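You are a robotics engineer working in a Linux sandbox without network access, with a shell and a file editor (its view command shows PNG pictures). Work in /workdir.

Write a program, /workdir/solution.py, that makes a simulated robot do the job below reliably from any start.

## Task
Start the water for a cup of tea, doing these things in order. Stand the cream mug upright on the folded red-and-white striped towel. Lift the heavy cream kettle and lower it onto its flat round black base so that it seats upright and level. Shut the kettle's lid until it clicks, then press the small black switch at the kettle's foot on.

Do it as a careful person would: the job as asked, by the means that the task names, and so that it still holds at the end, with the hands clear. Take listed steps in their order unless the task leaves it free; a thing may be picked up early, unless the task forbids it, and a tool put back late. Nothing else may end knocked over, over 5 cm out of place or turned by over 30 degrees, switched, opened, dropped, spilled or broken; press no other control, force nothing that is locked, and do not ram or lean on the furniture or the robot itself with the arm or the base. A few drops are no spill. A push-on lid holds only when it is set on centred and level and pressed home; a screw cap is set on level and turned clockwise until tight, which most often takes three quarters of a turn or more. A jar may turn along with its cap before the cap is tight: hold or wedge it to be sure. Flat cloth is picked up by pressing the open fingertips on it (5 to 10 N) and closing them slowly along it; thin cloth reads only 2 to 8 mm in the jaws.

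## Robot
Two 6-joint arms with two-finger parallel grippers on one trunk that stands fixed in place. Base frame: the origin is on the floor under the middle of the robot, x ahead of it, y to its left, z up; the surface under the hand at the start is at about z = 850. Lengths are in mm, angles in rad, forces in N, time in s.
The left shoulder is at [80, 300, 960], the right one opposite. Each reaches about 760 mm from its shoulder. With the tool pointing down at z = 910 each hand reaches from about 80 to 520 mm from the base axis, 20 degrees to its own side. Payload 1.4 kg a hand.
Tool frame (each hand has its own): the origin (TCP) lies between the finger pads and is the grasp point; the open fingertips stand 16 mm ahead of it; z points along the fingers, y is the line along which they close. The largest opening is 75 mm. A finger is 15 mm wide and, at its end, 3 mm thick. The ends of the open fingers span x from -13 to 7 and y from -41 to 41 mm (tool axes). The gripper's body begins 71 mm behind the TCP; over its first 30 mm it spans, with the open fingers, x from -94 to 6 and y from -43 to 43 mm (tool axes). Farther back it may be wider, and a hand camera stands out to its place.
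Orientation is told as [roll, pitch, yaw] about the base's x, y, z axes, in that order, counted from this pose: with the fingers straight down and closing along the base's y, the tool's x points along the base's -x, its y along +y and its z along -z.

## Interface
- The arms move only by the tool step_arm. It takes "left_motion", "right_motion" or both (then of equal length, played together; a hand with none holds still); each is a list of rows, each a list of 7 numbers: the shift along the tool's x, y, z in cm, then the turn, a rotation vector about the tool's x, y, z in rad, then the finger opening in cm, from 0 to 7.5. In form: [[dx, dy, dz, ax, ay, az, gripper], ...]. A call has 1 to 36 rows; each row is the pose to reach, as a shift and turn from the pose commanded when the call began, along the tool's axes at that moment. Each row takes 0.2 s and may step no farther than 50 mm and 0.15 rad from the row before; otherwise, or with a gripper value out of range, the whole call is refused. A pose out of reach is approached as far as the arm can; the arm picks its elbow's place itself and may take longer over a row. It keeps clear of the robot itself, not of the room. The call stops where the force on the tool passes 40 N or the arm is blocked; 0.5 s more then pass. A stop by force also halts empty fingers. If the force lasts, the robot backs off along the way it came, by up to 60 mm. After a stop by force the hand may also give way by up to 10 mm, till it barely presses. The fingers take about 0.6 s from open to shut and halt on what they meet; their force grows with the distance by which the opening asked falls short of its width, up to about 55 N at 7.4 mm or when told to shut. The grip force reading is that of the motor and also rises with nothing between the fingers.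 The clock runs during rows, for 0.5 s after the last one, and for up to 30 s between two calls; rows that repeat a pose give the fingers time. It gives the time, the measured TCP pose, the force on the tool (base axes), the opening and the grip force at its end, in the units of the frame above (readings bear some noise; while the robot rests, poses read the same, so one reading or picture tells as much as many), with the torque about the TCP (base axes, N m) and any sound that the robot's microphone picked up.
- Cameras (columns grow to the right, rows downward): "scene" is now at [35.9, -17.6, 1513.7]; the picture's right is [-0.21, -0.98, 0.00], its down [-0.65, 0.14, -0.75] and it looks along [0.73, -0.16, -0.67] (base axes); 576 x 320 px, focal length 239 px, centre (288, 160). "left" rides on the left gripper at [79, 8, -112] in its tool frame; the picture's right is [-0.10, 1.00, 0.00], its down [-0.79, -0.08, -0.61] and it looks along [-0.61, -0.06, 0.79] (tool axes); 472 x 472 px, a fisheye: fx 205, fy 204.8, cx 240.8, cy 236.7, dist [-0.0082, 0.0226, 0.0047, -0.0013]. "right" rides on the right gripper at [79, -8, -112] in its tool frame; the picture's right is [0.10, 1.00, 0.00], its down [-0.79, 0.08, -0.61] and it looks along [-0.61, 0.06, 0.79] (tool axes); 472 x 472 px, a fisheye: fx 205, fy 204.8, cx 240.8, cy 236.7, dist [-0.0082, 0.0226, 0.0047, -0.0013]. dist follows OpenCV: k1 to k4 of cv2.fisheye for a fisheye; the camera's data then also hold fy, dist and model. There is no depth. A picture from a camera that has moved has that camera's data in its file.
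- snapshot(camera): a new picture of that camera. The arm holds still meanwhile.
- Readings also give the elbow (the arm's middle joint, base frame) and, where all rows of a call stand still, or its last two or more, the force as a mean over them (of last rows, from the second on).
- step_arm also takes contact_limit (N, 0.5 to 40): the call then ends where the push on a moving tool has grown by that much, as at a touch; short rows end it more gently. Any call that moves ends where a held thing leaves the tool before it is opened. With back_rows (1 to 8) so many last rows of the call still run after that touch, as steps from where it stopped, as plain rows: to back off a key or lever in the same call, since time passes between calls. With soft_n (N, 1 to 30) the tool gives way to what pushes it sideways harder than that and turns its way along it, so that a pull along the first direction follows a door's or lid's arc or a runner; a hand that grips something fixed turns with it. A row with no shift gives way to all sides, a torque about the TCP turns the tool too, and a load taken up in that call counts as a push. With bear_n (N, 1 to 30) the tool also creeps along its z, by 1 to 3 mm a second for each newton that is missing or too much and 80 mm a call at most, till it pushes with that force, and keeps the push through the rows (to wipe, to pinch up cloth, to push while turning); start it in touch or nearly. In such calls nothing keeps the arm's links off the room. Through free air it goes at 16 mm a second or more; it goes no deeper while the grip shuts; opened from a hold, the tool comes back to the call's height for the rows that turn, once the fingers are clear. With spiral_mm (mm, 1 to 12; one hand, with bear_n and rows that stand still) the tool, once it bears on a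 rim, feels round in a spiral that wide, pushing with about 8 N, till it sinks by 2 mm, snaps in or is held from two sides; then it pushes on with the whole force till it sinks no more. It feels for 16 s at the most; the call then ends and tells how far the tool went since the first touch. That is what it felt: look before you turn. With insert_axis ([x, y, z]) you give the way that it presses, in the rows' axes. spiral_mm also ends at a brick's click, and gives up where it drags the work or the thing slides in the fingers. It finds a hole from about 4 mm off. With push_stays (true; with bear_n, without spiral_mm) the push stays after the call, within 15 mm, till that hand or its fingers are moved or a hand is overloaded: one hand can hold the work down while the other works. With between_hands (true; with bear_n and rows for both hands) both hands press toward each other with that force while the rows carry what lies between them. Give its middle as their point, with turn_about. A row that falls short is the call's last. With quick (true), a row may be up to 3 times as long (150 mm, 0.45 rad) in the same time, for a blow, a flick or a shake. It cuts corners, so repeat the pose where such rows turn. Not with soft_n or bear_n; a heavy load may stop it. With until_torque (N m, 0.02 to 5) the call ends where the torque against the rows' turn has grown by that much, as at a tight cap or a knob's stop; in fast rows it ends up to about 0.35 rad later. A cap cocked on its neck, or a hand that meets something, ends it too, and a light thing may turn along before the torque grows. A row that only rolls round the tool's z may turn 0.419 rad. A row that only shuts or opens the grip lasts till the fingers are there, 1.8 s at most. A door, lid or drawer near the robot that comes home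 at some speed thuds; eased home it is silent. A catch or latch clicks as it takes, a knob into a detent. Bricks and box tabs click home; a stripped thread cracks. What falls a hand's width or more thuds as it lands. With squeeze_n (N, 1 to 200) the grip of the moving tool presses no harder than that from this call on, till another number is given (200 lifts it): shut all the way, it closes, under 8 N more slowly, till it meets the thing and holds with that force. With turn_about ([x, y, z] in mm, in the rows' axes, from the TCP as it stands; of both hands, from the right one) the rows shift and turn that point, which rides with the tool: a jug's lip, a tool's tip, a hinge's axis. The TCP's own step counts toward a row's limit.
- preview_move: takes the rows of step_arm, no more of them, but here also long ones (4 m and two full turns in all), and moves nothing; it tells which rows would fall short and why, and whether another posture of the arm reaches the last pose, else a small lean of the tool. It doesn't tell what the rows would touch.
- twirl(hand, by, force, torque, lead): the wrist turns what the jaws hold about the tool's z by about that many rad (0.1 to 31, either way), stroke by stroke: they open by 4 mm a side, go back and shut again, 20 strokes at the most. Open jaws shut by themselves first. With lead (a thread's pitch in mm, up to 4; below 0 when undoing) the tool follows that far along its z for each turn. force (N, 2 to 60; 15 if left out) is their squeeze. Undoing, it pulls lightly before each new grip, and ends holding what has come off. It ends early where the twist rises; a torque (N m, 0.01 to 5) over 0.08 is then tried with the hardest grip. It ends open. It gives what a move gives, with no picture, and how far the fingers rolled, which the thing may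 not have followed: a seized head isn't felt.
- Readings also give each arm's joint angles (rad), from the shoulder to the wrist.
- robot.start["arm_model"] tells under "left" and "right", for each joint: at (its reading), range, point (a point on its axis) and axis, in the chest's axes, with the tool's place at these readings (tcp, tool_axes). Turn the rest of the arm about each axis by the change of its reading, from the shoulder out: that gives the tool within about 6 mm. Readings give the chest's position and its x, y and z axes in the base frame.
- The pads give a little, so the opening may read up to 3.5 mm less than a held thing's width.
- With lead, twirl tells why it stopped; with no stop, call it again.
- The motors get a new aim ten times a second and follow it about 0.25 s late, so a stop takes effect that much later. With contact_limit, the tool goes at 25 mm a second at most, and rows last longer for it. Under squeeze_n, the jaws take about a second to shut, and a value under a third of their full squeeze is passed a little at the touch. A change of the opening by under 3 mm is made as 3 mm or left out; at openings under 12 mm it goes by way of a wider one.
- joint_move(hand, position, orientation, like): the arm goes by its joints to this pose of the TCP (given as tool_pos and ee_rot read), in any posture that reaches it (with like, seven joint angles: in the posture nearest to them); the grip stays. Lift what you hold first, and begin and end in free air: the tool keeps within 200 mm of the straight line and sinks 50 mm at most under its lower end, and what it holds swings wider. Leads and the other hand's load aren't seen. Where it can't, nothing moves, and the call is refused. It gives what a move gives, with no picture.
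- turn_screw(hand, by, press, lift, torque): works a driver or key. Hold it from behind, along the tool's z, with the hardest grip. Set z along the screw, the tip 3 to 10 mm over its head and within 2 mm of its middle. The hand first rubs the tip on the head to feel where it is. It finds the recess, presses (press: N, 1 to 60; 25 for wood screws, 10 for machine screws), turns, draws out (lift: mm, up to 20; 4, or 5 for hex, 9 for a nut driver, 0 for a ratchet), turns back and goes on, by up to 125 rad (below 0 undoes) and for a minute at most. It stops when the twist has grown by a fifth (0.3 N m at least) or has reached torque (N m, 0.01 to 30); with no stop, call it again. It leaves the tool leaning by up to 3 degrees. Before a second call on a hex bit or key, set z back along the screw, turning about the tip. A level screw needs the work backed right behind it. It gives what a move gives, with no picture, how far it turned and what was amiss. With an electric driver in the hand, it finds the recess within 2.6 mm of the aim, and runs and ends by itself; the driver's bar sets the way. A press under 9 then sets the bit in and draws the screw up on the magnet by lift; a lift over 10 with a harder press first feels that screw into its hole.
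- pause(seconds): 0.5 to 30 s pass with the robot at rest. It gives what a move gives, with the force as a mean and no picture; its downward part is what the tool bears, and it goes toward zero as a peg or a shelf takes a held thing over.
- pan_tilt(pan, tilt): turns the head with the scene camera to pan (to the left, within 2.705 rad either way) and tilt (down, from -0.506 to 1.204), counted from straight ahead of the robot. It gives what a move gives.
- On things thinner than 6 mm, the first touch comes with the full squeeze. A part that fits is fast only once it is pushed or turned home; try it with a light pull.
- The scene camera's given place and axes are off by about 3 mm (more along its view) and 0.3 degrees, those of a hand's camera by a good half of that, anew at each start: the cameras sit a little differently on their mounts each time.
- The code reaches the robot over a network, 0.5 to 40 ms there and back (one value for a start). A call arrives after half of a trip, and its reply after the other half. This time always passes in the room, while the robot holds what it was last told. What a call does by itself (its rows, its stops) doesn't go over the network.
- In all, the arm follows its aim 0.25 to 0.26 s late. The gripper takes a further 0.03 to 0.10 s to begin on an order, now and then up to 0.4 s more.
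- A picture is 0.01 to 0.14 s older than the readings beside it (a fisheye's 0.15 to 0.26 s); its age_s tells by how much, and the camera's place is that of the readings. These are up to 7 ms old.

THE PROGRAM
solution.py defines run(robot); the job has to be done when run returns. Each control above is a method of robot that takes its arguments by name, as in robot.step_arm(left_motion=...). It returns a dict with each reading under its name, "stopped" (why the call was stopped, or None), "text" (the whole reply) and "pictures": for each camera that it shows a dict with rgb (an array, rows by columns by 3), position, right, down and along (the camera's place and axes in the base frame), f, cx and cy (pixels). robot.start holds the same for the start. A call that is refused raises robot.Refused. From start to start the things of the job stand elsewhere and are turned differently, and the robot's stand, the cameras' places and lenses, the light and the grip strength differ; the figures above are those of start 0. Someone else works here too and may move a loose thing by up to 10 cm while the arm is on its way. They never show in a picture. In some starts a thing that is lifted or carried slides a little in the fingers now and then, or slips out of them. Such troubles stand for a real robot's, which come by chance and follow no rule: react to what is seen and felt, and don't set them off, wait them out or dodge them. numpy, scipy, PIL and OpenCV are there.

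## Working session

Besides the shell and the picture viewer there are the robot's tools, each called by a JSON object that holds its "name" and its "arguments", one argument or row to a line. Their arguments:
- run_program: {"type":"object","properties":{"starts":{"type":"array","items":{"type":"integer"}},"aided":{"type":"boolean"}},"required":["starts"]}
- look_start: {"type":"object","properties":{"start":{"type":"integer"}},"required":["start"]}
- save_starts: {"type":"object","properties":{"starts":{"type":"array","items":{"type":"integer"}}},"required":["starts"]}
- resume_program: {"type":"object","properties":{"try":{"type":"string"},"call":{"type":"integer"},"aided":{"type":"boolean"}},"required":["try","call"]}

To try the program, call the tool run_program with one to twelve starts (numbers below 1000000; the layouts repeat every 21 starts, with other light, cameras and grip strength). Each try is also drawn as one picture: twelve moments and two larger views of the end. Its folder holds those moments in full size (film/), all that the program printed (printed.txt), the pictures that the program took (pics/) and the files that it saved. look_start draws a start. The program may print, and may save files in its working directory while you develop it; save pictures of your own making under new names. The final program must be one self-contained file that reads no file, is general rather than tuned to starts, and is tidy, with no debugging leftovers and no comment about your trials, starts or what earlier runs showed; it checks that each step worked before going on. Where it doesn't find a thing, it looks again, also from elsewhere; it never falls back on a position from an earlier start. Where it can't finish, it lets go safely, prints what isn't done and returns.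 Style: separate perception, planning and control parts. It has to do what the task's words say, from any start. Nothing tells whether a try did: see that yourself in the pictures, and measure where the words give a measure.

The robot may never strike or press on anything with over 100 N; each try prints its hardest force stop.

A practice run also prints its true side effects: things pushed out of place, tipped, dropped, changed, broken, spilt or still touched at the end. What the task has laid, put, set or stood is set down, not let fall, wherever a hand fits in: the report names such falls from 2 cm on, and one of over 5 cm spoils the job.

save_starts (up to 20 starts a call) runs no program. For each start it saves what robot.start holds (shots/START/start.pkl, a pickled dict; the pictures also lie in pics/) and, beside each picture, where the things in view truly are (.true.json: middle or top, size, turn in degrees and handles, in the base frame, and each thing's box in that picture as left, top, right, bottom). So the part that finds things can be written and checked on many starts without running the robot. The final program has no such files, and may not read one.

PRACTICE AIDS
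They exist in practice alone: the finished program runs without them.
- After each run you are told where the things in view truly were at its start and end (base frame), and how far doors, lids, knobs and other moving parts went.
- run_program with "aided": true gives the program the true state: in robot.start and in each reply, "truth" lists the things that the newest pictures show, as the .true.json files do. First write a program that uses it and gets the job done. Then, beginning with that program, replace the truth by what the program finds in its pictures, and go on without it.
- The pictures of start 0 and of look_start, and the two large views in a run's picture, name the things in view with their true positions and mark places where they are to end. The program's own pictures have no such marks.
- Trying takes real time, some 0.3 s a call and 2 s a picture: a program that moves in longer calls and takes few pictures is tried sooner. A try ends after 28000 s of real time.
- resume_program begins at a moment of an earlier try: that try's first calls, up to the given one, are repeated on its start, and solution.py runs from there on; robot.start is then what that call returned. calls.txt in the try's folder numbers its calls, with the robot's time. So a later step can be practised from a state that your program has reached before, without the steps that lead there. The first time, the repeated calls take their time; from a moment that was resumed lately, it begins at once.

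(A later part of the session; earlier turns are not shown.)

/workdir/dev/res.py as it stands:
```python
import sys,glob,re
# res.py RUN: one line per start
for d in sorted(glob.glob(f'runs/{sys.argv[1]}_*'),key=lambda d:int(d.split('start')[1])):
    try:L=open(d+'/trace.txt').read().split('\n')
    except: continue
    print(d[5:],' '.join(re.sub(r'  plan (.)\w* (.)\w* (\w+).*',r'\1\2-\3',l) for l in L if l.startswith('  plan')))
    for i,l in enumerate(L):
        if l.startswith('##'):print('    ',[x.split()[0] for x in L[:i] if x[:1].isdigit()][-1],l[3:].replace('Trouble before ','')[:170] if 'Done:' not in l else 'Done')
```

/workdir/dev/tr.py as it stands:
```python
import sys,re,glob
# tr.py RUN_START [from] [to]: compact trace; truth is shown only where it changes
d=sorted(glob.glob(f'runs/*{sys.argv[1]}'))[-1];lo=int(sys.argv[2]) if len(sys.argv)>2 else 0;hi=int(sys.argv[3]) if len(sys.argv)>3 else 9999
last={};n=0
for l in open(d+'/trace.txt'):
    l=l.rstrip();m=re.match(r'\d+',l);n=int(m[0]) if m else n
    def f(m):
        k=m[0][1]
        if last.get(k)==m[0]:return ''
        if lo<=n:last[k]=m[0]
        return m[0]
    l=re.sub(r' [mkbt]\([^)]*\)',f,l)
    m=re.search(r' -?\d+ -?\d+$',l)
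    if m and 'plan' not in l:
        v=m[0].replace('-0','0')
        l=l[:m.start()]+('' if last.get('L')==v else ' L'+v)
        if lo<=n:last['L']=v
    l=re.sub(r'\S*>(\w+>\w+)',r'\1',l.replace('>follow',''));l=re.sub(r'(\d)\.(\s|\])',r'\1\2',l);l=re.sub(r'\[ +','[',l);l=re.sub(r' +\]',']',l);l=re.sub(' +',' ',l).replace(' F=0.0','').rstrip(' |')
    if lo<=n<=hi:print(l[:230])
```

{"name": "run_program", "arguments": {
  "starts": [9,12,13,14,15,16,17,18,19,20],
  "aided": true
}}

```text
start 9: the program ran to its end; ended at 359 s after 204 calls; force stops 0; side effects: none; picture: runs/037_start9/film.png
truly, at the start (base frame, mm): mug middle [492.0, -174.0, 897.0], turned 164.0 degrees; folded tea towel middle [512.0, 369.0, 858.0], turned 133.0 degrees; kettle middle [649.0, 88.0, 948.0], turned -94.0 degrees; kettle base top [674.0, -132.0, 867.0], turned 0.0 degrees; kettle lid middle [648.0, 66.0, 1106.0], turned to 81.9 degrees (shut 0.0, open 82.0); kettle switch middle [551.0, 71.0, 872.0], turned to -0.0 degrees (shut 0.0, open 14.0); tasting counter fifth bay top drawer middle [540.0, 181.0, 706.0], slid to -0.0 (shut 0.0, open 336.0); wooden spoon middle [474.0, -548.0, 858.0], turned -90.0 degrees; tasting bowl middle [474.0, 598.0, 878.0], turned 0.0 degrees; kettle base middle [674.0, -132.0, 861.0], turned -90.0 degrees; rice cooker heat dial middle [757.0, 272.0, 902.0], turned to 210.0 degrees (shut 210.0, open 0.0); tasting counter fifth bay middle drawer middle [533.0, 181.0, 501.0], slid to 0.0 (shut 0.0, open 336.0); tasting counter sixth door middle [405.0, -412.0, 461.0], turned to 0.0 degrees (shut 0.0, open 92.0); tasting bowl middle [474.0, 738.0, 878.0], turned 0.0 degrees
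truly, at the end (base frame, mm): mug middle [496.0, 355.0, 914.0], turned -145.0 degrees; folded tea towel middle [512.0, 369.0, 858.0], turned 133.0 degrees; kettle middle [675.0, -166.0, 964.0], turned -90.0 degrees; kettle lid middle [675.0, -138.0, 1065.0], turned to -0.0 degrees (shut 0.0, open 82.0); kettle switch middle [580.0, -190.0, 879.0], turned to 14.0 degrees (shut 0.0, open 14.0); tasting bowl middle [474.0, 598.0, 878.0], turned 0.0 degrees; wooden spoon middle [474.0, -548.0, 858.0], turned -90.0 degrees; tasting bowl middle [474.0, 738.0, 878.0], turned 0.0 degrees
truly, parts that move: kettle lid turns from 0 (shut) to 82 (open) degrees: 81.9 at the start, -0 to 82 on the way, -0 at the end; kettle switch turns from 0 (shut) to 14 (open) degrees: -0 at the start, -0 to 14 on the way, 14 at the end; tasting counter fifth bay top drawer slides from 0 (shut) to 336 (open) mm: -0 at the start, -0 to -0 on the way, -0 at the end; rice cooker heat dial turns from 210 (shut) to 0 (open) degrees: 210 at the start, 210 to 210 on the way, 210 at the end; tasting counter fifth bay middle drawer slides from 0 (shut) to 336 (open) mm: 0 at the start, 0 to 0 on the way, 0 at the end; tasting counter sixth door turns from 0 (shut) to 92 (open) degrees: 0 at the start, 0 to 0 on the way, 0 at the end; blender speed dial turns from 0 (shut) to 120 (open) degrees: 0 at the start, 0 to 0 on the way, 0 at the end; food steamer heat dial turns from 210 (shut) to 0 (open) degrees: 210 at the start, 210 to 210 on the way, 210 at the end
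Trouble before the mug stands on the towel: the left hand's camera doesn't show the mug where it was.
Done: the mug stands on the towel; the kettle sits on its base; the lid is shut; the switch is on.
cpu 32s

start 12: the program ran to its end; ended at 462 s after 211 calls; force stops 0; side effects: none; picture: runs/037_start12/film.png
truly, at the start (base frame, mm): mug middle [496.0, -180.0, 897.0], turned 108.0 degrees; folded tea towel middle [601.0, 135.0, 858.0], turned -125.0 degrees; kettle middle [678.0, -114.0, 948.0], turned -106.0 degrees; kettle lid middle [673.0, -135.0, 1106.0], turned to 81.9 degrees (shut 0.0, open 82.0); kettle switch middle [579.0, -111.0, 872.0], turned to -0.0 degrees (shut 0.0, open 14.0); tasting bowl middle [469.0, 410.0, 878.0], turned 0.0 degrees; tasting counter fifth bay top drawer middle [535.0, 209.0, 706.0], slid to -0.0 (shut 0.0, open 336.0); wooden spoon middle [469.0, -520.0, 858.0], turned -90.0 degrees; tasting bowl middle [469.0, 550.0, 878.0], turned 0.0 degrees; kettle base middle [649.0, -434.0, 861.0], turned -76.0 degrees; rice cooker heat dial middle [752.0, 300.0, 902.0], turned to 210.0 degrees (shut 210.0, open 0.0); tasting bowl middle [469.0, 690.0, 878.0], turned 0.0 degrees; tasting counter fifth bay middle drawer middle [528.0, 209.0, 501.0], slid to 0.0 (shut 0.0, open 336.0); tasting counter sixth door middle [400.0, -384.0, 461.0], turned to 0.0 degrees (shut 0.0, open 92.0)
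truly, at the end (base frame, mm): mug middle [582.0, 146.0, 914.0], turned 137.0 degrees; folded tea towel middle [601.0, 135.0, 858.0], turned -125.0 degrees; kettle middle [688.0, -308.0, 965.0], turned -68.0 degrees; kettle base top [649.0, -434.0, 867.0], turned 14.0 degrees; kettle lid middle [683.0, -263.0, 1062.0], turned to 2.9 degrees (shut 0.0, open 82.0); kettle switch middle [604.0, -378.0, 904.0], turned to 0.0 degrees (shut 0.0, open 14.0); tasting bowl middle [469.0, 550.0, 878.0], turned 0.0 degrees; tasting bowl middle [469.0, 410.0, 878.0], turned 0.0 degrees; wooden spoon middle [469.0, -520.0, 858.0], turned -90.0 degrees; tasting bowl middle [469.0, 690.0, 878.0], turned 0.0 degrees; kettle base middle [649.0, -434.0, 862.0], turned -76.0 degrees
truly, parts that move: kettle lid turns from 0 (shut) to 82 (open) degrees: 81.9 at the start, 2.9 to 82 on the way, 2.9 at the end; kettle switch turns from 0 (shut) to 14 (open) degrees: -0 at the start, -0 to -0 on the way, 0 at the end; tasting counter fifth bay top drawer slides from 0 (shut) to 336 (open) mm: -0 at the start, -0 to -0 on the way, -0 at the end; rice cooker heat dial turns from 210 (shut) to 0 (open) degrees: 210 at the start, 210 to 210 on the way, 210 at the end; tasting counter fifth bay middle drawer slides from 0 (shut) to 336 (open) mm: 0 at the start, 0 to 0 on the way, 0 at the end; tasting counter sixth door turns from 0 (shut) to 92 (open) degrees: 0 at the start, 0 to 0 on the way, 0 at the end; blender speed dial turns from 0 (shut) to 120 (open) degrees: 0 at the start, 0 to 0 on the way, 0 at the end
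Trouble before the kettle sits on its base: the right arm was stopped: stopped in row 10 (right hand): the held thing left the tool; the commanded pose is now the measured one.
Trouble before the kettle sits on its base: no picture shows the kettle.
Trouble before the kettle sits on its base: no picture shows the kettle.
Trouble before the kettle sits on its base: no picture shows the kettle.
Trouble before the kettle sits on its base: no picture shows the kettle.
Trouble before the kettle sits on its base: no hand can take the kettle to the base.
Trouble before the kettle sits on its base: no hand can take the kettle to the base.
Not done: the kettle sits on its base; the lid is shut; the switch is on.
cpu 90s

start 13: the program ran to its end; ended at 454 s after 264 calls; force stops 0; side effects: none; picture: runs/037_start13/film.png
truly, at the start (base frame, mm): mug middle [465.0, -225.0, 897.0], turned -46.0 degrees; folded tea towel middle [585.0, 334.0, 858.0], turned -133.0 degrees; kettle middle [578.0, 72.0, 948.0], turned 168.0 degrees; kettle base top [695.0, -185.0, 867.0], turned -4.0 degrees; kettle lid middle [556.0, 76.0, 1106.0], turned to 81.9 degrees (shut 0.0, open 82.0); kettle switch middle [574.0, 171.0, 872.0], turned to -0.0 degrees (shut 0.0, open 14.0); tasting bowl middle [543.0, 557.0, 878.0], turned -4.0 degrees; tasting counter fifth bay top drawer middle [583.0, 153.0, 706.0], slid to -0.0 (shut 0.0, open 336.0); wooden spoon middle [470.0, -570.0, 858.0], turned -94.0 degrees; kettle base middle [695.0, -185.0, 861.0], turned -94.0 degrees; rice cooker heat dial middle [805.0, 230.0, 902.0], turned to 210.0 degrees (shut 210.0, open 0.0); tasting bowl middle [552.0, 696.0, 878.0], turned -4.0 degrees
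truly, at the end (base frame, mm): mug middle [595.0, 330.0, 914.0], turned -3.0 degrees; folded tea towel middle [585.0, 334.0, 858.0], turned -133.0 degrees; kettle middle [726.0, -224.0, 964.0], turned -74.0 degrees; kettle base top [712.0, -193.0, 867.0], turned -11.0 degrees; kettle lid middle [719.0, -197.0, 1065.0], turned to -0.0 degrees (shut 0.0, open 82.0); kettle switch middle [640.0, -273.0, 879.0], turned to 14.0 degrees (shut 0.0, open 14.0); wooden spoon middle [470.0, -570.0, 858.0], turned -94.0 degrees; tasting bowl middle [543.0, 557.0, 878.0], turned -4.0 degrees; tasting bowl middle [552.0, 696.0, 878.0], turned -4.0 degrees
truly, parts that move: kettle lid turns from 0 (shut) to 82 (open) degrees: 81.9 at the start, -0 to 81.9 on the way, -0 at the end; kettle switch turns from 0 (shut) to 14 (open) degrees: -0 at the start, -0 to 14 on the way, 14 at the end; tasting counter fifth bay top drawer slides from 0 (shut) to 336 (open) mm: -0 at the start, -0 to -0 on the way, -0 at the end; rice cooker heat dial turns from 210 (shut) to 0 (open) degrees: 210 at the start, 210 to 210 on the way, 210 at the end; blender speed dial turns from 0 (shut) to 120 (open) degrees: 0 at the start, 0 to 0 on the way, 0 at the end; tasting counter fifth bay middle drawer slides from 0 (shut) to 336 (open) mm: 0 at the start, 0 to 0 on the way, 0 at the end
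Trouble before the kettle sits on its base: the right arm was stopped: stopped in row 7 (right hand): the held thing left the tool; the commanded pose is now the measured one.
Done: the mug stands on the towel; the kettle sits on its base; the lid is shut; the switch is on.
cpu 40s

start 14: the program ran to its end; ended at 343 s after 198 calls; force stops 0; side effects: none; picture: runs/037_start14/film.png
truly, at the start (base frame, mm): mug middle [536.0, -181.0, 897.0], turned 123.0 degrees; folded tea towel middle [729.0, 264.0, 858.0], turned -150.0 degrees; kettle middle [646.0, 6.0, 948.0], turned -177.0 degrees; kettle base top [718.0, -258.0, 867.0], turned 178.0 degrees; kettle lid middle [624.0, 4.0, 1106.0], turned to 81.9 degrees (shut 0.0, open 82.0); kettle switch middle [617.0, 101.0, 872.0], turned to -0.0 degrees (shut 0.0, open 14.0); wooden spoon middle [499.0, -535.0, 858.0], turned -96.0 degrees; tasting bowl middle [619.0, 514.0, 878.0], turned -6.0 degrees; kettle base middle [718.0, -258.0, 861.0], turned 88.0 degrees; tasting counter fifth bay top drawer middle [648.0, 182.0, 706.0], slid to -0.0 (shut 0.0, open 336.0); tasting bowl middle [635.0, 654.0, 878.0], turned -6.0 degrees; tasting counter sixth door middle [446.0, -392.0, 461.0], turned to 0.0 degrees (shut 0.0, open 92.0)
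truly, at the end (base frame, mm): mug middle [697.0, 255.0, 914.0], turned 153.0 degrees; folded tea towel middle [729.0, 264.0, 858.0], turned -150.0 degrees; kettle middle [713.0, -292.0, 964.0], turned -105.0 degrees; kettle base top [718.0, -258.0, 867.0], turned 178.0 degrees; kettle lid middle [721.0, -265.0, 1065.0], turned to -0.0 degrees (shut 0.0, open 82.0); kettle switch middle [614.0, -290.0, 879.0], turned to 14.0 degrees (shut 0.0, open 14.0); wooden spoon middle [499.0, -535.0, 858.0], turned -96.0 degrees; tasting bowl middle [619.0, 514.0, 878.0], turned -6.0 degrees; tasting bowl middle [635.0, 654.0, 878.0], turned -6.0 degrees
truly, parts that move: kettle lid turns from 0 (shut) to 82 (open) degrees: 81.9 at the start, -0 to 82 on the way, -0 at the end; kettle switch turns from 0 (shut) to 14 (open) degrees: -0 at the start, -0 to 14 on the way, 14 at the end; tasting counter fifth bay top drawer slides from 0 (shut) to 336 (open) mm: -0 at the start, -0 to -0 on the way, -0 at the end; tasting counter sixth door turns from 0 (shut) to 92 (open) degrees: 0 at the start, 0 to 0 on the way, 0 at the end; blender speed dial turns from 0 (shut) to 120 (open) degrees: 0 at the start, 0 to 0 on the way, 0 at the end; rice cooker heat dial turns from 210 (shut) to 0 (open) degrees: 210 at the start, 210 to 210 on the way, 210 at the end
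Trouble before the mug stands on the towel: the right hand's camera doesn't show the mug where it was.
Done: the mug stands on the towel; the kettle sits on its base; the lid is shut; the switch is on.
cpu 34s

start 15: the program ran to its end; ended at 209 s after 131 calls; force stops 0; side effects: none; picture: runs/037_start15/film.png
truly, at the start (base frame, mm): mug middle [459.0, -213.0, 897.0], turned -74.0 degrees; folded tea towel middle [513.0, 164.0, 858.0], turned -18.0 degrees; kettle middle [656.0, -176.0, 948.0], turned -93.0 degrees; kettle base top [674.0, -431.0, 867.0], turned 0.0 degrees; kettle lid middle [656.0, -198.0, 1106.0], turned to 81.9 degrees (shut 0.0, open 82.0); kettle switch middle [559.0, -195.0, 872.0], turned to -0.0 degrees (shut 0.0, open 14.0); tasting bowl middle [524.0, 363.0, 878.0], turned -3.0 degrees; tasting bowl middle [531.0, 503.0, 878.0], turned -3.0 degrees; tasting counter fifth bay top drawer middle [581.0, 178.0, 706.0], slid to -0.0 (shut 0.0, open 336.0); wooden spoon middle [477.0, -547.0, 858.0], turned -93.0 degrees; tasting bowl middle [539.0, 642.0, 878.0], turned -3.0 degrees; kettle base middle [674.0, -431.0, 861.0], turned -90.0 degrees; rice cooker heat dial middle [802.0, 257.0, 902.0], turned to 210.0 degrees (shut 210.0, open 0.0); tasting counter fifth bay middle drawer middle [574.0, 178.0, 501.0], slid to 0.0 (shut 0.0, open 336.0)
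truly, at the end (base frame, mm): mug middle [514.0, 146.0, 914.0], turned -44.0 degrees; folded tea towel middle [513.0, 164.0, 858.0], turned -18.0 degrees; kettle middle [660.0, -460.0, 964.0], turned -120.0 degrees; kettle lid middle [675.0, -436.0, 1065.0], turned to -0.0 degrees (shut 0.0, open 82.0); kettle switch middle [566.0, -433.0, 879.0], turned to 14.0 degrees (shut 0.0, open 14.0); wooden spoon middle [477.0, -547.0, 858.0], turned -93.0 degrees; tasting bowl middle [531.0, 503.0, 878.0], turned -3.0 degrees; tasting bowl middle [524.0, 363.0, 878.0], turned -3.0 degrees; tasting bowl middle [539.0, 642.0, 878.0], turned -3.0 degrees; tasting bowl middle [546.0, 782.0, 878.0], turned -3.0 degrees
truly, parts that move: kettle lid turns from 0 (shut) to 82 (open) degrees: 81.9 at the start, -0 to 81.9 on the way, -0 at the end; kettle switch turns from 0 (shut) to 14 (open) degrees: -0 at the start, -0 to 14 on the way, 14 at the end; tasting counter fifth bay top drawer slides from 0 (shut) to 336 (open) mm: -0 at the start, -0 to -0 on the way, -0 at the end; rice cooker heat dial turns from 210 (shut) to 0 (open) degrees: 210 at the start, 210 to 210 on the way, 210 at the end; tasting counter fifth bay middle drawer slides from 0 (shut) to 336 (open) mm: 0 at the start, 0 to 0 on the way, 0 at the end; blender speed dial turns from 0 (shut) to 120 (open) degrees: 0 at the start, 0 to 0 on the way, 0 at the end
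Done: the mug stands on the towel; the kettle sits on its base; the lid is shut; the switch is on.
cpu 19s

start 16: the program ran to its end; ended at 212 s after 130 calls; force stops 0; side effects: none; picture: runs/037_start16/film.png
truly, at the start (base frame, mm): mug middle [458.0, -87.0, 897.0], turned 17.0 degrees; folded tea towel middle [548.0, 242.0, 858.0], turned 110.0 degrees; kettle middle [635.0, -38.0, 948.0], turned -93.0 degrees; kettle base top [664.0, -238.0, 867.0], turned -3.0 degrees; kettle lid middle [634.0, -60.0, 1106.0], turned to 81.9 degrees (shut 0.0, open 82.0); kettle switch middle [537.0, -57.0, 872.0], turned to -0.0 degrees (shut 0.0, open 14.0); wooden spoon middle [455.0, -430.0, 858.0], turned -93.0 degrees; tasting bowl middle [502.0, 501.0, 878.0], turned -3.0 degrees; tasting counter fifth bay top drawer middle [558.0, 295.0, 706.0], slid to -0.0 (shut 0.0, open 336.0); kettle base middle [664.0, -238.0, 861.0], turned -93.0 degrees; tasting bowl middle [509.0, 641.0, 878.0], turned -3.0 degrees; rice cooker heat dial middle [778.0, 375.0, 902.0], turned to 210.0 degrees (shut 210.0, open 0.0); tasting counter fifth bay middle drawer middle [551.0, 295.0, 501.0], slid to 0.0 (shut 0.0, open 336.0); tasting counter sixth door middle [392.0, -291.0, 461.0], turned to 0.0 degrees (shut 0.0, open 92.0)
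truly, at the end (base frame, mm): mug middle [564.0, 241.0, 914.0], turned 46.0 degrees; folded tea towel middle [548.0, 242.0, 858.0], turned 110.0 degrees; kettle middle [659.0, -273.0, 964.0], turned -105.0 degrees; kettle base top [664.0, -238.0, 867.0], turned -3.0 degrees; kettle lid middle [667.0, -246.0, 1065.0], turned to -0.0 degrees (shut 0.0, open 82.0); kettle switch middle [561.0, -271.0, 879.0], turned to 14.0 degrees (shut 0.0, open 14.0); wooden spoon middle [455.0, -430.0, 858.0], turned -93.0 degrees; tasting bowl middle [502.0, 501.0, 878.0], turned -3.0 degrees; tasting bowl middle [509.0, 641.0, 878.0], turned -3.0 degrees; tasting bowl middle [516.0, 780.0, 878.0], turned -3.0 degrees
truly, parts that move: kettle lid turns from 0 (shut) to 82 (open) degrees: 81.9 at the start, -0 to 81.9 on the way, -0 at the end; kettle switch turns from 0 (shut) to 14 (open) degrees: -0 at the start, -0 to 14 on the way, 14 at the end; tasting counter fifth bay top drawer slides from 0 (shut) to 336 (open) mm: -0 at the start, -0 to -0 on the way, -0 at the end; rice cooker heat dial turns from 210 (shut) to 0 (open) degrees: 210 at the start, 210 to 210 on the way, 210 at the end; tasting counter fifth bay middle drawer slides from 0 (shut) to 336 (open) mm: 0 at the start, 0 to 0 on the way, 0 at the end; tasting counter sixth door turns from 0 (shut) to 92 (open) degrees: 0 at the start, 0 to 0 on the way, 0 at the end; blender speed dial turns from 0 (shut) to 120 (open) degrees: 0 at the start, 0 to 0 on the way, 0 at the end
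Done: the mug stands on the towel; the kettle sits on its base; the lid is shut; the switch is on.
cpu 18s

start 17: the program ran to its end; ended at 332 s after 198 calls; force stops 0; side effects: none; picture: runs/037_start17/film.png
truly, at the start (base frame, mm): mug middle [547.0, -180.0, 897.0], turned -3.0 degrees; folded tea towel middle [603.0, 343.0, 858.0], turned -116.0 degrees; kettle middle [660.0, 87.0, 948.0], turned -133.0 degrees; kettle base top [714.0, -196.0, 867.0], turned -1.0 degrees; kettle lid middle [645.0, 71.0, 1106.0], turned to 81.9 degrees (shut 0.0, open 82.0); kettle switch middle [572.0, 135.0, 872.0], turned to -0.0 degrees (shut 0.0, open 14.0); tasting bowl middle [533.0, 539.0, 878.0], turned -1.0 degrees; tasting counter fifth bay top drawer middle [589.0, 156.0, 706.0], slid to -0.0 (shut 0.0, open 336.0); wooden spoon middle [504.0, -572.0, 858.0], turned -91.0 degrees; kettle base middle [714.0, -196.0, 861.0], turned -91.0 degrees; tasting bowl middle [536.0, 679.0, 878.0], turned -1.0 degrees; rice cooker heat dial middle [808.0, 241.0, 902.0], turned to 210.0 degrees (shut 210.0, open 0.0); tasting counter sixth door middle [439.0, -434.0, 461.0], turned to 0.0 degrees (shut 0.0, open 92.0)
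truly, at the end (base frame, mm): mug middle [623.0, 344.0, 914.0], turned 39.0 degrees; folded tea towel middle [603.0, 343.0, 858.0], turned -116.0 degrees; kettle middle [717.0, -227.0, 964.0], turned -89.0 degrees; kettle base top [714.0, -196.0, 867.0], turned -1.0 degrees; kettle lid middle [717.0, -199.0, 1065.0], turned to -0.0 degrees (shut 0.0, open 82.0); kettle switch middle [622.0, -251.0, 879.0], turned to 14.0 degrees (shut 0.0, open 14.0); tasting bowl middle [533.0, 539.0, 878.0], turned -1.0 degrees; wooden spoon middle [504.0, -572.0, 858.0], turned -91.0 degrees; tasting bowl middle [536.0, 679.0, 878.0], turned -1.0 degrees
truly, parts that move: kettle lid turns from 0 (shut) to 82 (open) degrees: 81.9 at the start, -0 to 82 on the way, -0 at the end; kettle switch turns from 0 (shut) to 14 (open) degrees: -0 at the start, -0 to 14 on the way, 14 at the end; tasting counter fifth bay top drawer slides from 0 (shut) to 336 (open) mm: -0 at the start, -0 to -0 on the way, -0 at the end; rice cooker heat dial turns from 210 (shut) to 0 (open) degrees: 210 at the start, 210 to 210 on the way, 210 at the end; tasting counter sixth door turns from 0 (shut) to 92 (open) degrees: 0 at the start, 0 to 0 on the way, 0 at the end; blender speed dial turns from 0 (shut) to 120 (open) degrees: 0 at the start, 0 to 0 on the way, 0 at the end; food steamer heat dial turns from 210 (shut) to 0 (open) degrees: 210 at the start, 210 to 210 on the way, 210 at the end; tasting counter fifth bay middle drawer slides from 0 (shut) to 336 (open) mm: 0 at the start, 0 to 0 on the way, 0 at the end
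Done: the mug stands on the towel; the kettle sits on its base; the lid is shut; the switch is on.
cpu 29s

start 18: the program ran to its end; ended at 266 s after 155 calls; force stops 0; side effects: none; picture: runs/037_start18/film.png
truly, at the start (base frame, mm): mug middle [487.0, 85.0, 897.0], turned -6.0 degrees; folded tea towel middle [581.0, 342.0, 858.0], turned 115.0 degrees; kettle middle [666.0, 71.0, 948.0], turned -102.0 degrees; kettle base top [596.0, -236.0, 867.0], turned 77.0 degrees; kettle lid middle [662.0, 50.0, 1106.0], turned to 81.9 degrees (shut 0.0, open 82.0); kettle switch middle [566.0, 67.0, 872.0], turned to -0.0 degrees (shut 0.0, open 14.0); kettle base middle [596.0, -236.0, 861.0], turned -13.0 degrees; wooden spoon middle [441.0, -525.0, 858.0], turned -94.0 degrees; tasting counter fifth bay top drawer middle [556.0, 198.0, 706.0], slid to -0.0 (shut 0.0, open 336.0); tasting bowl middle [516.0, 613.0, 878.0], turned -4.0 degrees; rice cooker heat dial middle [777.0, 275.0, 902.0], turned to 210.0 degrees (shut 210.0, open 0.0); tasting counter fifth bay middle drawer middle [549.0, 199.0, 501.0], slid to 0.0 (shut 0.0, open 336.0); tasting counter sixth door middle [381.0, -385.0, 461.0], turned to 0.0 degrees (shut 0.0, open 92.0)
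truly, at the end (base frame, mm): mug middle [594.0, 346.0, 914.0], turned 37.0 degrees; folded tea towel middle [581.0, 342.0, 858.0], turned 115.0 degrees; kettle middle [588.0, -267.0, 964.0], turned -105.0 degrees; kettle base top [596.0, -236.0, 867.0], turned 77.0 degrees; kettle lid middle [595.0, -240.0, 1065.0], turned to -0.0 degrees (shut 0.0, open 82.0); kettle switch middle [489.0, -264.0, 879.0], turned to 14.0 degrees (shut 0.0, open 14.0); wooden spoon middle [441.0, -525.0, 858.0], turned -94.0 degrees; tasting bowl middle [516.0, 613.0, 878.0], turned -4.0 degrees; tasting bowl middle [525.0, 752.0, 878.0], turned -4.0 degrees
truly, parts that move: kettle lid turns from 0 (shut) to 82 (open) degrees: 81.9 at the start, -0 to 82 on the way, -0 at the end; kettle switch turns from 0 (shut) to 14 (open) degrees: -0 at the start, -0 to 14 on the way, 14 at the end; tasting counter fifth bay top drawer slides from 0 (shut) to 336 (open) mm: -0 at the start, -0 to -0 on the way, -0 at the end; rice cooker heat dial turns from 210 (shut) to 0 (open) degrees: 210 at the start, 210 to 210 on the way, 210 at the end; tasting counter fifth bay middle drawer slides from 0 (shut) to 336 (open) mm: 0 at the start, 0 to 0 on the way, 0 at the end; tasting counter sixth door turns from 0 (shut) to 92 (open) degrees: 0 at the start, 0 to 0 on the way, 0 at the end; blender speed dial turns from 0 (shut) to 120 (open) degrees: 0 at the start, 0 to 0 on the way, 0 at the end; food steamer heat dial turns from 210 (shut) to 0 (open) degrees: 210 at the start, 210 to 210 on the way, 210 at the end
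Done: the mug stands on the towel; the kettle sits on its base; the lid is shut; the switch is on.
cpu 24s

start 19: the program ran to its end; ended at 314 s after 187 calls; force stops 0; side effects: none; picture: runs/037_start19/film.png
truly, at the start (base frame, mm): mug middle [499.0, -199.0, 897.0], turned -79.0 degrees; folded tea towel middle [588.0, 176.0, 858.0], turned 58.0 degrees; kettle middle [696.0, -77.0, 948.0], turned -79.0 degrees; kettle base top [706.0, -312.0, 867.0], turned -176.0 degrees; kettle lid middle [700.0, -98.0, 1106.0], turned to 81.9 degrees (shut 0.0, open 82.0); kettle switch middle [606.0, -119.0, 872.0], turned to -0.0 degrees (shut 0.0, open 14.0); tasting bowl middle [425.0, 406.0, 878.0], turned 7.0 degrees; wooden spoon middle [528.0, -480.0, 858.0], turned -83.0 degrees; tasting bowl middle [408.0, 545.0, 878.0], turned 7.0 degrees; tasting counter fifth bay top drawer middle [509.0, 252.0, 706.0], slid to -0.0 (shut 0.0, open 336.0); kettle base middle [706.0, -312.0, 861.0], turned 94.0 degrees; tasting bowl middle [392.0, 684.0, 878.0], turned 7.0 degrees; rice cooker heat dial middle [714.0, 367.0, 902.0], turned to 210.0 degrees (shut 210.0, open 0.0); tasting counter sixth door middle [443.0, -353.0, 461.0], turned to 0.0 degrees (shut 0.0, open 92.0); tasting counter fifth bay middle drawer middle [502.0, 251.0, 501.0], slid to 0.0 (shut 0.0, open 336.0)
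truly, at the end (base frame, mm): mug middle [592.0, 157.0, 914.0], turned -58.0 degrees; folded tea towel middle [588.0, 176.0, 858.0], turned 58.0 degrees; kettle middle [701.0, -343.0, 964.0], turned -105.0 degrees; kettle lid middle [708.0, -316.0, 1065.0], turned to -0.0 degrees (shut 0.0, open 82.0); kettle switch middle [602.0, -342.0, 879.0], turned to 14.0 degrees (shut 0.0, open 14.0); tasting bowl middle [408.0, 545.0, 878.0], turned 7.0 degrees; tasting bowl middle [425.0, 406.0, 878.0], turned 7.0 degrees; tasting bowl middle [392.0, 684.0, 878.0], turned 7.0 degrees; wooden spoon middle [528.0, -480.0, 858.0], turned -83.0 degrees; tasting bowl middle [376.0, 823.0, 878.0], turned 7.0 degrees
truly, parts that move: kettle lid turns from 0 (shut) to 82 (open) degrees: 81.9 at the start, -0 to 82 on the way, -0 at the end; kettle switch turns from 0 (shut) to 14 (open) degrees: -0 at the start, -0 to 14 on the way, 14 at the end; tasting counter fifth bay top drawer slides from 0 (shut) to 336 (open) mm: -0 at the start, -0 to -0 on the way, -0 at the end; rice cooker heat dial turns from 210 (shut) to 0 (open) degrees: 210 at the start, 210 to 210 on the way, 210 at the end; tasting counter sixth door turns from 0 (shut) to 92 (open) degrees: 0 at the start, 0 to 0 on the way, 0 at the end; tasting counter fifth bay middle drawer slides from 0 (shut) to 336 (open) mm: 0 at the start, 0 to 0 on the way, 0 at the end; blender speed dial turns from 0 (shut) to 120 (open) degrees: 0 at the start, 0 to 0 on the way, 0 at the end
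Done: the mug stands on the towel; the kettle sits on its base; the lid is shut; the switch is on.
cpu 27s

start 20: the program ran to its end; ended at 288 s after 177 calls; force stops 0; side effects: none; picture: runs/037_start20/film.png
truly, at the start (base frame, mm): mug middle [501.0, -297.0, 897.0], turned -77.0 degrees; folded tea towel middle [577.0, 106.0, 858.0], turned 123.0 degrees; kettle middle [752.0, -220.0, 948.0], turned -87.0 degrees; kettle base top [620.0, -498.0, 867.0], turned -99.0 degrees; kettle lid middle [754.0, -242.0, 1106.0], turned to 81.9 degrees (shut 0.0, open 82.0); kettle switch middle [657.0, -249.0, 872.0], turned to -0.0 degrees (shut 0.0, open 14.0); tasting bowl middle [557.0, 310.0, 878.0], turned -5.0 degrees; tasting bowl middle [570.0, 450.0, 878.0], turned -5.0 degrees; tasting counter fifth bay top drawer middle [608.0, 135.0, 706.0], slid to -0.0 (shut 0.0, open 336.0); tasting bowl middle [582.0, 589.0, 878.0], turned -5.0 degrees; wooden spoon middle [477.0, -585.0, 858.0], turned -95.0 degrees; kettle base middle [620.0, -498.0, 861.0], turned 171.0 degrees; rice cooker heat dial middle [832.0, 206.0, 902.0], turned to 210.0 degrees (shut 210.0, open 0.0)
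truly, at the end (base frame, mm): mug middle [588.0, 88.0, 914.0], turned -46.0 degrees; folded tea towel middle [577.0, 106.0, 858.0], turned 123.0 degrees; kettle middle [605.0, -526.0, 964.0], turned -120.0 degrees; kettle lid middle [619.0, -501.0, 1065.0], turned to -0.0 degrees (shut 0.0, open 82.0); kettle switch middle [510.0, -499.0, 879.0], turned to 14.0 degrees (shut 0.0, open 14.0); wooden spoon middle [477.0, -585.0, 858.0], turned -95.0 degrees; tasting bowl middle [570.0, 450.0, 878.0], turned -5.0 degrees; tasting bowl middle [582.0, 589.0, 878.0], turned -5.0 degrees; tasting bowl middle [557.0, 310.0, 878.0], turned -5.0 degrees; kettle base middle [620.0, -498.0, 861.0], turned 171.0 degrees; tasting bowl middle [595.0, 729.0, 878.0], turned -5.0 degrees
truly, parts that move: kettle lid turns from 0 (shut) to 82 (open) degrees: 81.9 at the start, -0 to 82 on the way, -0 at the end; kettle switch turns from 0 (shut) to 14 (open) degrees: -0 at the start, -0 to 14 on the way, 14 at the end; tasting counter fifth bay top drawer slides from 0 (shut) to 336 (open) mm: -0 at the start, -0 to -0 on the way, -0 at the end; rice cooker heat dial turns from 210 (shut) to 0 (open) degrees: 210 at the start, 210 to 210 on the way, 210 at the end; blender speed dial turns from 0 (shut) to 120 (open) degrees: 0 at the start, 0 to 0 on the way, 0 at the end; tasting counter fifth bay middle drawer slides from 0 (shut) to 336 (open) mm: 0 at the start, 0 to 0 on the way, 0 at the end; tasting counter sixth door turns from 0 (shut) to 92 (open) degrees: 0 at the start, 0 to 0 on the way, 0 at the end
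Done: the mug stands on the towel; the kettle sits on its base; the lid is shut; the switch is on.
cpu 28s
```

```bash
cd /workdir; python3 dev/res.py 037 | grep -v Done | cut -c1-120; for r in 037_start12 037_start13; do echo == $r; python3 dev/tr.py $r | grep -A40 -m1 "plan kettle.*lift" | grep -v "travel\|approach\|take_hold>settle\|align" | sed -E 's/seat_kettle>//; s/ [mt]\([^)]*\)//g; s/ (towel|mug)\([^)]*\)//g' | cut -c1-190 | head -24; done
```

```text
037_start9 mr-lift ml-lift ml-lift kl-slide kr-lift
     38 the mug stands on the towel: the left hand's camera doesn't show the mug where it was.
037_start12 mr-lift ml-lift kr-slide kr-lift
     121 the kettle sits on its base: the right arm was stopped: stopped in row 10 (right hand): the held thing left the
     139 the kettle sits on its base: no picture shows the kettle.
     151 the kettle sits on its base: no picture shows the kettle.
     163 the kettle sits on its base: no picture shows the kettle.
     175 the kettle sits on its base: no picture shows the kettle.
     187 the kettle sits on its base: no hand can take the kettle to the base.
     199 the kettle sits on its base: no hand can take the kettle to the base.
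     211 Not done: the kettle sits on its base; the lid is shut; the switch is on.
037_start13 mr-lift ml-lift kr-slide kr-slide kr-lift kr-lift
     160 the kettle sits on its base: the right arm was stopped: stopped in row 7 (right hand): the held thing left the 
037_start14 mr-lift mr-lift ml-lift kr-slide kr-lift
     10 the mug stands on the towel: the right hand's camera doesn't show the mug where it was.
037_start15 ml-lift kr-lift
037_start16 ml-lift kr-lift
037_start17 mr-lift ml-lift kr-slide kr-lift
037_start18 ml-lift kl-slide kr-lift
037_start19 mr-lift ml-lift kr-slide kr-lift
037_start20 mr-lift ml-lift kr-slide kr-lift
== 037_start12
 plan kettle right lift tilt 70 phi -88 goal [655 -441 867] -105 burden [0.85, 0.87]
111 189s r6 take_hold>set_opening p=[675 -312 935] off=[0 -0.8 1.5][-2.5 -0.3 0.6] w=22.0 k(649,-182,850 y-84 t0)
112 inhand kettle(658,-185,850 y-84 t0.3) slid [0.2 -1.5 0.2][-0.2 -0.3 -0.6] k36/54
113 192s r13 lift p=[676 -311 942] off=[1.1 0.7 6.8][0.2 -0.9 0] F=11.2 w=22.0 k(650,-182,850 y-84 t0)
114 196s r14 lift p=[677 -312 960] off=[1.6 -1 -2.9][0.5 -0.2 -0.6] F=14.0 w=22.0 k(652,-182,865 y-85 t1)
115 197s r5 bring>settle p=[676 -312 959] off=[0.8 -0.6 -3.3][0.3 0.1 -0.5] F=13.5 w=22.0 k(651,-182,864 y-84 t1)
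116 inhand kettle(659,-185,874 y-84 t0.5) slid [0.6 -2.2 -0.6][0.2 0.7 -1] k39/54
118 track (True, True) kettle(656,-186,866 y-85 t1.0) base(655,-440,850 y0 t0.0) b12/12 k124/132 m57/66 ; b27/34 k90/107 m37/50
119 201s r14 carry p=[663 -365 960] off=[1.9 2.1 -1][0.3 -0.1 -0.1] F=13.5 w=22.0 k(651,-233,875 y-89 t1)
120 inhand kettle(659,-237,876 y-89 t0.1) slid [0.8 -1.8 -1.2][0.3 1.1 -0.8] k44/54
121 204s r14 carry p=[669 -404 1126] off=[16.9 15.8 154.1][2.7 -23.1 2.8] F=13.5 w=0.0 stopped in row 10 (right hand): the held thing left the tool k(677,-279,843 y-68 t11) L 3 0
 lag 2.0 1 [-0.2 0.3 0.7 -2.2 -0.2 -1.1] q [-12 24 89 -28 13 -2] F [0.5, -0.8, 0.3] [0.0, 0.03, 0.01]
## Trouble before the kettle sits on its base: the right arm was stopped: stopped in row 10 (right hand): the held thing left the tool; the commanded pose is now the measured one.
122 205s r2 abandon>let_go p=[673 -403 1134] off=[-0.1 0.4 0.1][0 -0 0.1] w=0.0 k(676,-279,843 y-68 t11)
123 207s r6 let_go>set_opening p=[673 -404 1134] off=[-0.2 -0.1 0.1][0 -0 -0.1] w=47.9
124 212s r19 let_go>withdraw p=[628 -406 1144] off=[0.8 -1.4 2.2][0.1 -0.4 -0.4] w=47.9
125 214s r8 let_go>withdraw p=[537 -407 1189] off=[-0.2 0.5 2.4][-0.1 -0.6 -0.2] w=47.9
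129 survey base(654,-442,850 y0 t0.0) b49/62 m58/66
131 survey base(651,-442,850 y0 t0.0) b47/62 m54/66
133 survey base(657,-444,850 y0 t0.0) b50/62 m58/67
135 survey m21/50
138 survey base(665,-430,850 y0 t0.0) m25/68 b5/31
## Trouble before the kettle sits on its base: no picture shows the kettle.
== 037_start13
 plan kettle right lift tilt 70 phi -88 goal [697 -182 867] -90 burden [0.71, 0.92]
150 263s r6 take_hold>set_opening p=[579 -125 933] off=[2.4 -1.5 -0.3][-1.7 -1.3 0.6] w=22.1 k(513,-22,850 y-61 t0)
151 inhand kettle(514,-16,851 y-62 t0.8) slid [-0.8 -3.9 -0.1][-0.5 -0.6 -1.1] k37/48
152 266s r13 lift p=[581 -124 938] off=[2.2 0.7 4.9][0.4 -0.8 -0] F=11.2 w=22.1 k(514,-21,850 y-61 t0)
153 270s r14 lift p=[581 -124 959] off=[2 -0.1 -2.2][0.7 0.1 -0.4] F=14.0 w=22.1 k(514,-19,867 y-61 t1)
154 271s r5 bring>settle p=[579 -123 959] off=[0.1 1.2 -2.7][0.1 0.6 -0.2] F=13.5 w=22.1 k(513,-19,865 y-61 t2)
155 inhand kettle(513,-15,877 y-61 t0.7) slid [-0.2 -1.1 0.2][-0 -0.2 -0.8] k41/49
157 track (True, True) kettle(511,-19,868 y-61 t2.2) base(697,-183,850 y0 t0.0) b6/7 k131/153 m49/60 ; b25/38 k79/88 m48/50
158 275s r13 carry p=[603 -166 963] off=[-0.4 1 1][0.5 0 -0.2] F=13.5 w=22.1 k(547,-52,881 y-67 t0)
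159 inhand kettle(549,-52,880 y-68 t0.2) slid [0.1 0.6 -0.3][0.4 0.4 -0.1] k42/51
160 278s r13 carry p=[641 -172 1082] off=[9.4 33.8 111.7][10.3 -16.7 4.3] F=13.5 w=0.0 stopped in row 7 (right hand): the held thing left the tool; k(589,-77,850 y-39 t0) b(712,-193) L 3 0
 lag 38.0 5 [-1.5 -1.6 -1.6 -1.3 -0.3 -0.5] q [8 21 100 -33 15 -3] F [-0.2, -0.2, -0.4] [-0.02, 0.03, 0.01]
## Trouble before the kettle sits on its base: the right arm was stopped: stopped in row 7 (right hand): the held thing left the tool; the commanded pose is now the measured one.
161 279s r2 abandon>let_go p=[641 -169 1091] off=[-0.2 0.6 0.5][-0 -0 0.1] w=0.0
162 281s r6 let_go>set_opening p=[641 -170 1091] off=[-0.1 0.2 0.3][-0 -0 0.1] w=47.9
163 285s r17 let_go>withdraw p=[594 -186 1100] off=[-0.4 0.2 1.5][0.1 -0.5 0.1] w=47.9
164 287s r8 let_go>withdraw p=[512 -221 1147] off=[0.9 0 3.2][0.1 -0.5 0] w=47.9
168 survey base(712,-189,850 y0 t0.0) kettle(590,-75,850 y-38 t0.0) b28/35 m50/60 k130/160
 plan kettle right lift tilt 76 phi -100 goal [712 -189 867] -75 burden [0.88, 0.96]Exception ignored on flushing sys.stdout:
BrokenPipeError: [Errno 32] Broken pipe
```

View /workdir/runs/037_start12/film.png

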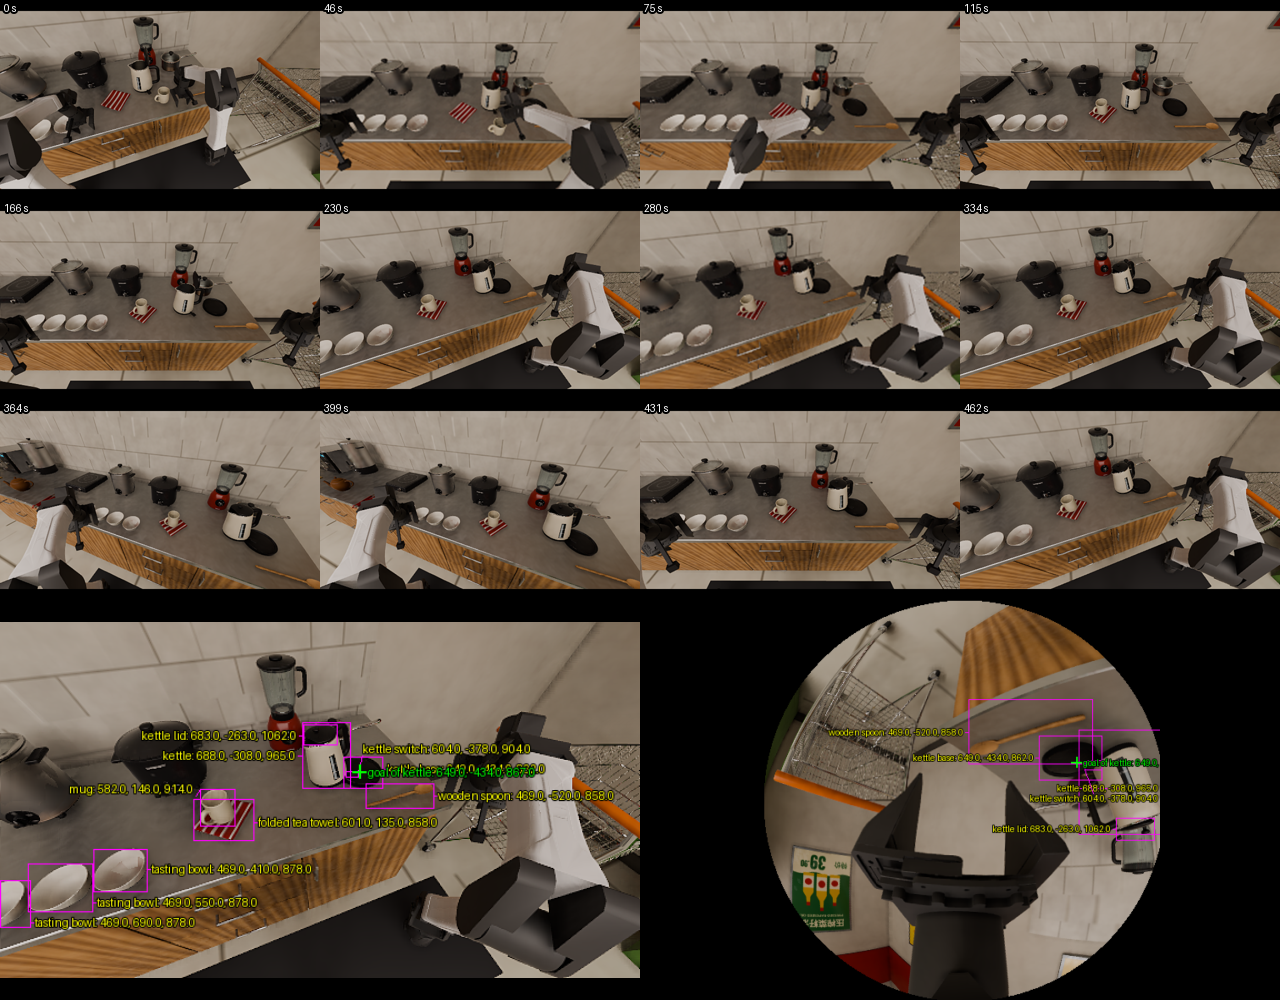

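```bash
cd /workdir && ls dev | tr '\n' ' '; sed -n '/^class Thing/,$p' src/20_shapes.py; sed -n '/^class Contour/,/def find_edges/p;/^def search_step/,$p' src/30_picture.py; ls runs/037_start12/pics/*scene.png | xargs -n1 basename | tr '\n' ' '; ls runs/037_start13/pics/*scene.png | xargs -n1 basename | tr '\n' ' '
```

```text
allplans.sh base.py ctl0.py e1.py e10.py e11.py e12.py e13.py e2.py e3.py e4.py e5.py e6.py e7.py e8.py e9.py ed.py fit0.py kin.py lag.py lib.py mkresume.py mont.py ortho.py plan.py rect.py res.py shape.pkl spy.py stiff.py t_arm.py t_find.py t_fit.py t_lag.py t_lay.py t_nudge.py t_plan.py table.py tr.py v.py x_block.py x_res.py x_slip.py class Thing:
    """A shape at a pose."""

    def __init__(self, name, shape, pose):
        self.name, self.shape, self.pose = name, shape, pose

    @property
    def position(self):
        return self.pose[:3, 3]

    def at(self, pose):
        return Thing(self.name, self.shape, pose)

    def outline(self, eye, round_only=False):
        eye = to_local(self.pose, eye)
        rows = self.shape.round_edges(eye)
        return moved_edges(self.pose, rows if round_only else np.r_[rows, self.shape.other_edges(eye)])

    def part(self, name):
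        """The distance function of one part, such as "handle"."""
        return lambda points: getattr(self.shape, name + "_distance")(to_local(self.pose, points))

    def distance(self, points):
        """Signed distance of the points, exact only near the thing."""
        local = to_local(self.pose, points)
        result = distance_to_drum(local, min(self.shape.SIZE, 140.0), 0, self.shape.SIZE) + 1
        near = result < 60
        result[near] = self.shape.distance(local[near])
        return result


class Contour:
    """The part of a thing's outline that a picture should show."""

    def __init__(self, picture, thing, others=(), whole=False):
        """With whole, it is all of the outline that doesn't depend on the thing's turn, hidden or not."""
        rows = thing.outline(picture.eye, round_only=whole)
        if not whole:
            rows = rows[picture.shows(rows[:, :3], [thing, *others])]
        self.picture, self.points, self.shades = picture, rows[:, :3], rows[:, 9]
        self.pixels = picture.project(self.points)
        self.slopes = np.stack([picture.project(self.points + axis) - self.pixels for axis in (X, Y, Z)], -1)
        across = unit(np.einsum("nij,nj->ni", self.slopes, rows[:, 3:6]))[:, ::-1] * (1, -1)
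        self.normals = across * np.sign(np.einsum("ni,nij,nj->n", across, self.slopes, rows[:, 6:9]))[:, None]

    def __len__(self):
        return len(self.points)

    def jacobian(self, pivot):
        """How far each edge moves outward, in pixels, for a small step of the thing about the pivot."""
        gradient = np.einsum("ni,nij->nj", self.normals, self.slopes)
        return np.c_[gradient, np.cross(self.points - pivot, gradient)]

    def nearness(self, steps, pivot, tolerance):
        """For each step of the thing, and each of its points: 1 on a fitting edge, 0 far from any, 0.4 if hidden."""
        spins = Rotation.from_rotvec(steps[:, 3:]).as_matrix()
        pixels = self.picture.project((self.points - pivot) @ spins.transpose(0, 2, 1) + pivot + steps[:, None, :3])
        maps = self.picture.edge_distances()
        u, v = (np.clip(np.rint(pixels[..., k]), 0, maps.shape[1 - k] - 1).astype(int) for k in (0, 1))
        direction = np.rint(bearing(self.normals * self.shades[:, None]) * maps.shape[2] / (2 * np.pi)).astype(int)
        near = 1 / (1 + (maps[v, u, direction % maps.shape[2]] / tolerance) ** 2)
        return np.where(self.picture.clear[v, u] > 0, near, 0.4)

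    def find_edges(self, reach):
def search_step(contours, pivot, spread, widest, tries=2000):
    """The rigid step within the spread that best lays the contours on edges, by annealed sampling."""
    contours = [c for c in contours if len(c)]
    if not contours:
        return np.zeros(6)
    random = np.random.default_rng(0)
    jacobian = np.concatenate([c.jacobian(pivot) for c in contours])
    stiffness = jacobian.T @ jacobian / len(jacobian)
    steps = np.r_[np.zeros((1, 6)), random.normal(size=(tries, 6)) * spread]
    for tolerance in np.geomspace(widest, 1.2, 6):
        merit = sum(c.nearness(steps, pivot, tolerance).sum(1) for c in contours) / len(jacobian)
        best = steps[np.argsort(0.004 * ((steps / spread) ** 2).sum(1) - merit)[:40]]
        scatter = np.linalg.cholesky(np.linalg.inv(stiffness / (0.45 * tolerance) ** 2 + np.diag(4 / spread ** 2)))
        steps = np.r_[best, np.repeat(best, 15, 0) + random.normal(size=(600, 6)) @ scatter.T]
    return best[0]


def search_thing(pictures, thing, spread, widest, hiders=(), whole=False, pivot=None):
    """Move the thing to where the pictures show it."""
    contours = [Contour(picture, thing, hiders, whole) for picture in pictures]
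    pivot = thing.position if pivot is None else pivot
    thing.pose = displaced(thing.pose, search_step(contours, pivot, spread, widest), pivot)


def search_camera(picture, things, hiders=()):
    """Move the picture's camera to where it shows the things as they stand."""
    step = search_step(contours_of(picture, things, hiders), picture.pivot, picture.spread, 7.0, tries=3000)
    picture.pose = inverse(displaced(np.eye(4), step, picture.pivot)) @ picture.pose


def refine(pictures, things, spreads, hiders=(), reaches=(4, 3, 2, 2), priors=None):
    """Fit the poses of things and cameras together to the edges, each held to its prior by its spread."""
    movers = [*things, *pictures]
    priors = priors or [m.pose for m in movers]
    firmness = 1 / np.concatenate([*spreads, *(p.spread for p in pictures)]) ** 2
    for reach in reaches:
        pivots = [t.position for t in things] + [p.pivot for p in pictures]
        blocks, offsets = [], []
        for k, picture in enumerate(pictures, len(things)):
            for i, contour in enumerate(contours_of(picture, things, hiders)):
                offset, found = contour.find_edges(reach)
                block = np.zeros((len(contour), 6 * len(movers)))
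                block[:, 6 * i:6 * i + 6] = contour.jacobian(pivots[i])
                block[:, 6 * k:6 * k + 6] = -contour.jacobian(pivots[k])
                blocks.append(block[found])
                offsets.append(offset[found])
        jacobian, offsets = np.concatenate(blocks), np.concatenate(offsets)
        gone = np.concatenate([difference(shifted(np.eye(4), pivot), m.pose @ inverse(prior) @ shifted(np.eye(4), pivot))
                               for m, prior, pivot in zip(movers, priors, pivots)])
        step = np.zeros(len(firmness))
        for _ in range(6):
            weights = 2 / (1 + ((offsets - jacobian @ step) / (0.35 * reach)) ** 2)
            step = np.linalg.solve(jacobian.T @ (jacobian * weights[:, None]) + np.diag(firmness),
                                   jacobian.T @ (weights * offsets) - firmness * gone)
        for mover, part, pivot in zip(movers, step.reshape(-1, 6), pivots):
            mover.pose = displaced(mover.pose, part, pivot)


000_scene.png 008_scene.png 043_scene.png 078_scene.png 092_scene.png 123_scene.png 142_scene.png 156_scene.png 158_scene.png 160_scene.png 170_scene.png 172_scene.png 174_scene.png 183_scene.png 185_scene.png 187_scene.png 196_scene.png 198_scene.png 200_scene.png 209_scene.png 211_scene.png 213_scene.png 222_scene.png 224_scene.png 226_scene.png 235_scene.png 237_scene.png 239_scene.png 000_scene.png 008_scene.png 044_scene.png 090_scene.png 103_scene.png 135_scene.png 165_scene.png 185_scene.png 198_scene.png 221_scene.png 233_scene.png 239_scene.png 244_scene.png 252_scene.png 256_scene.png 272_scene.png 298_scene.png 
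```

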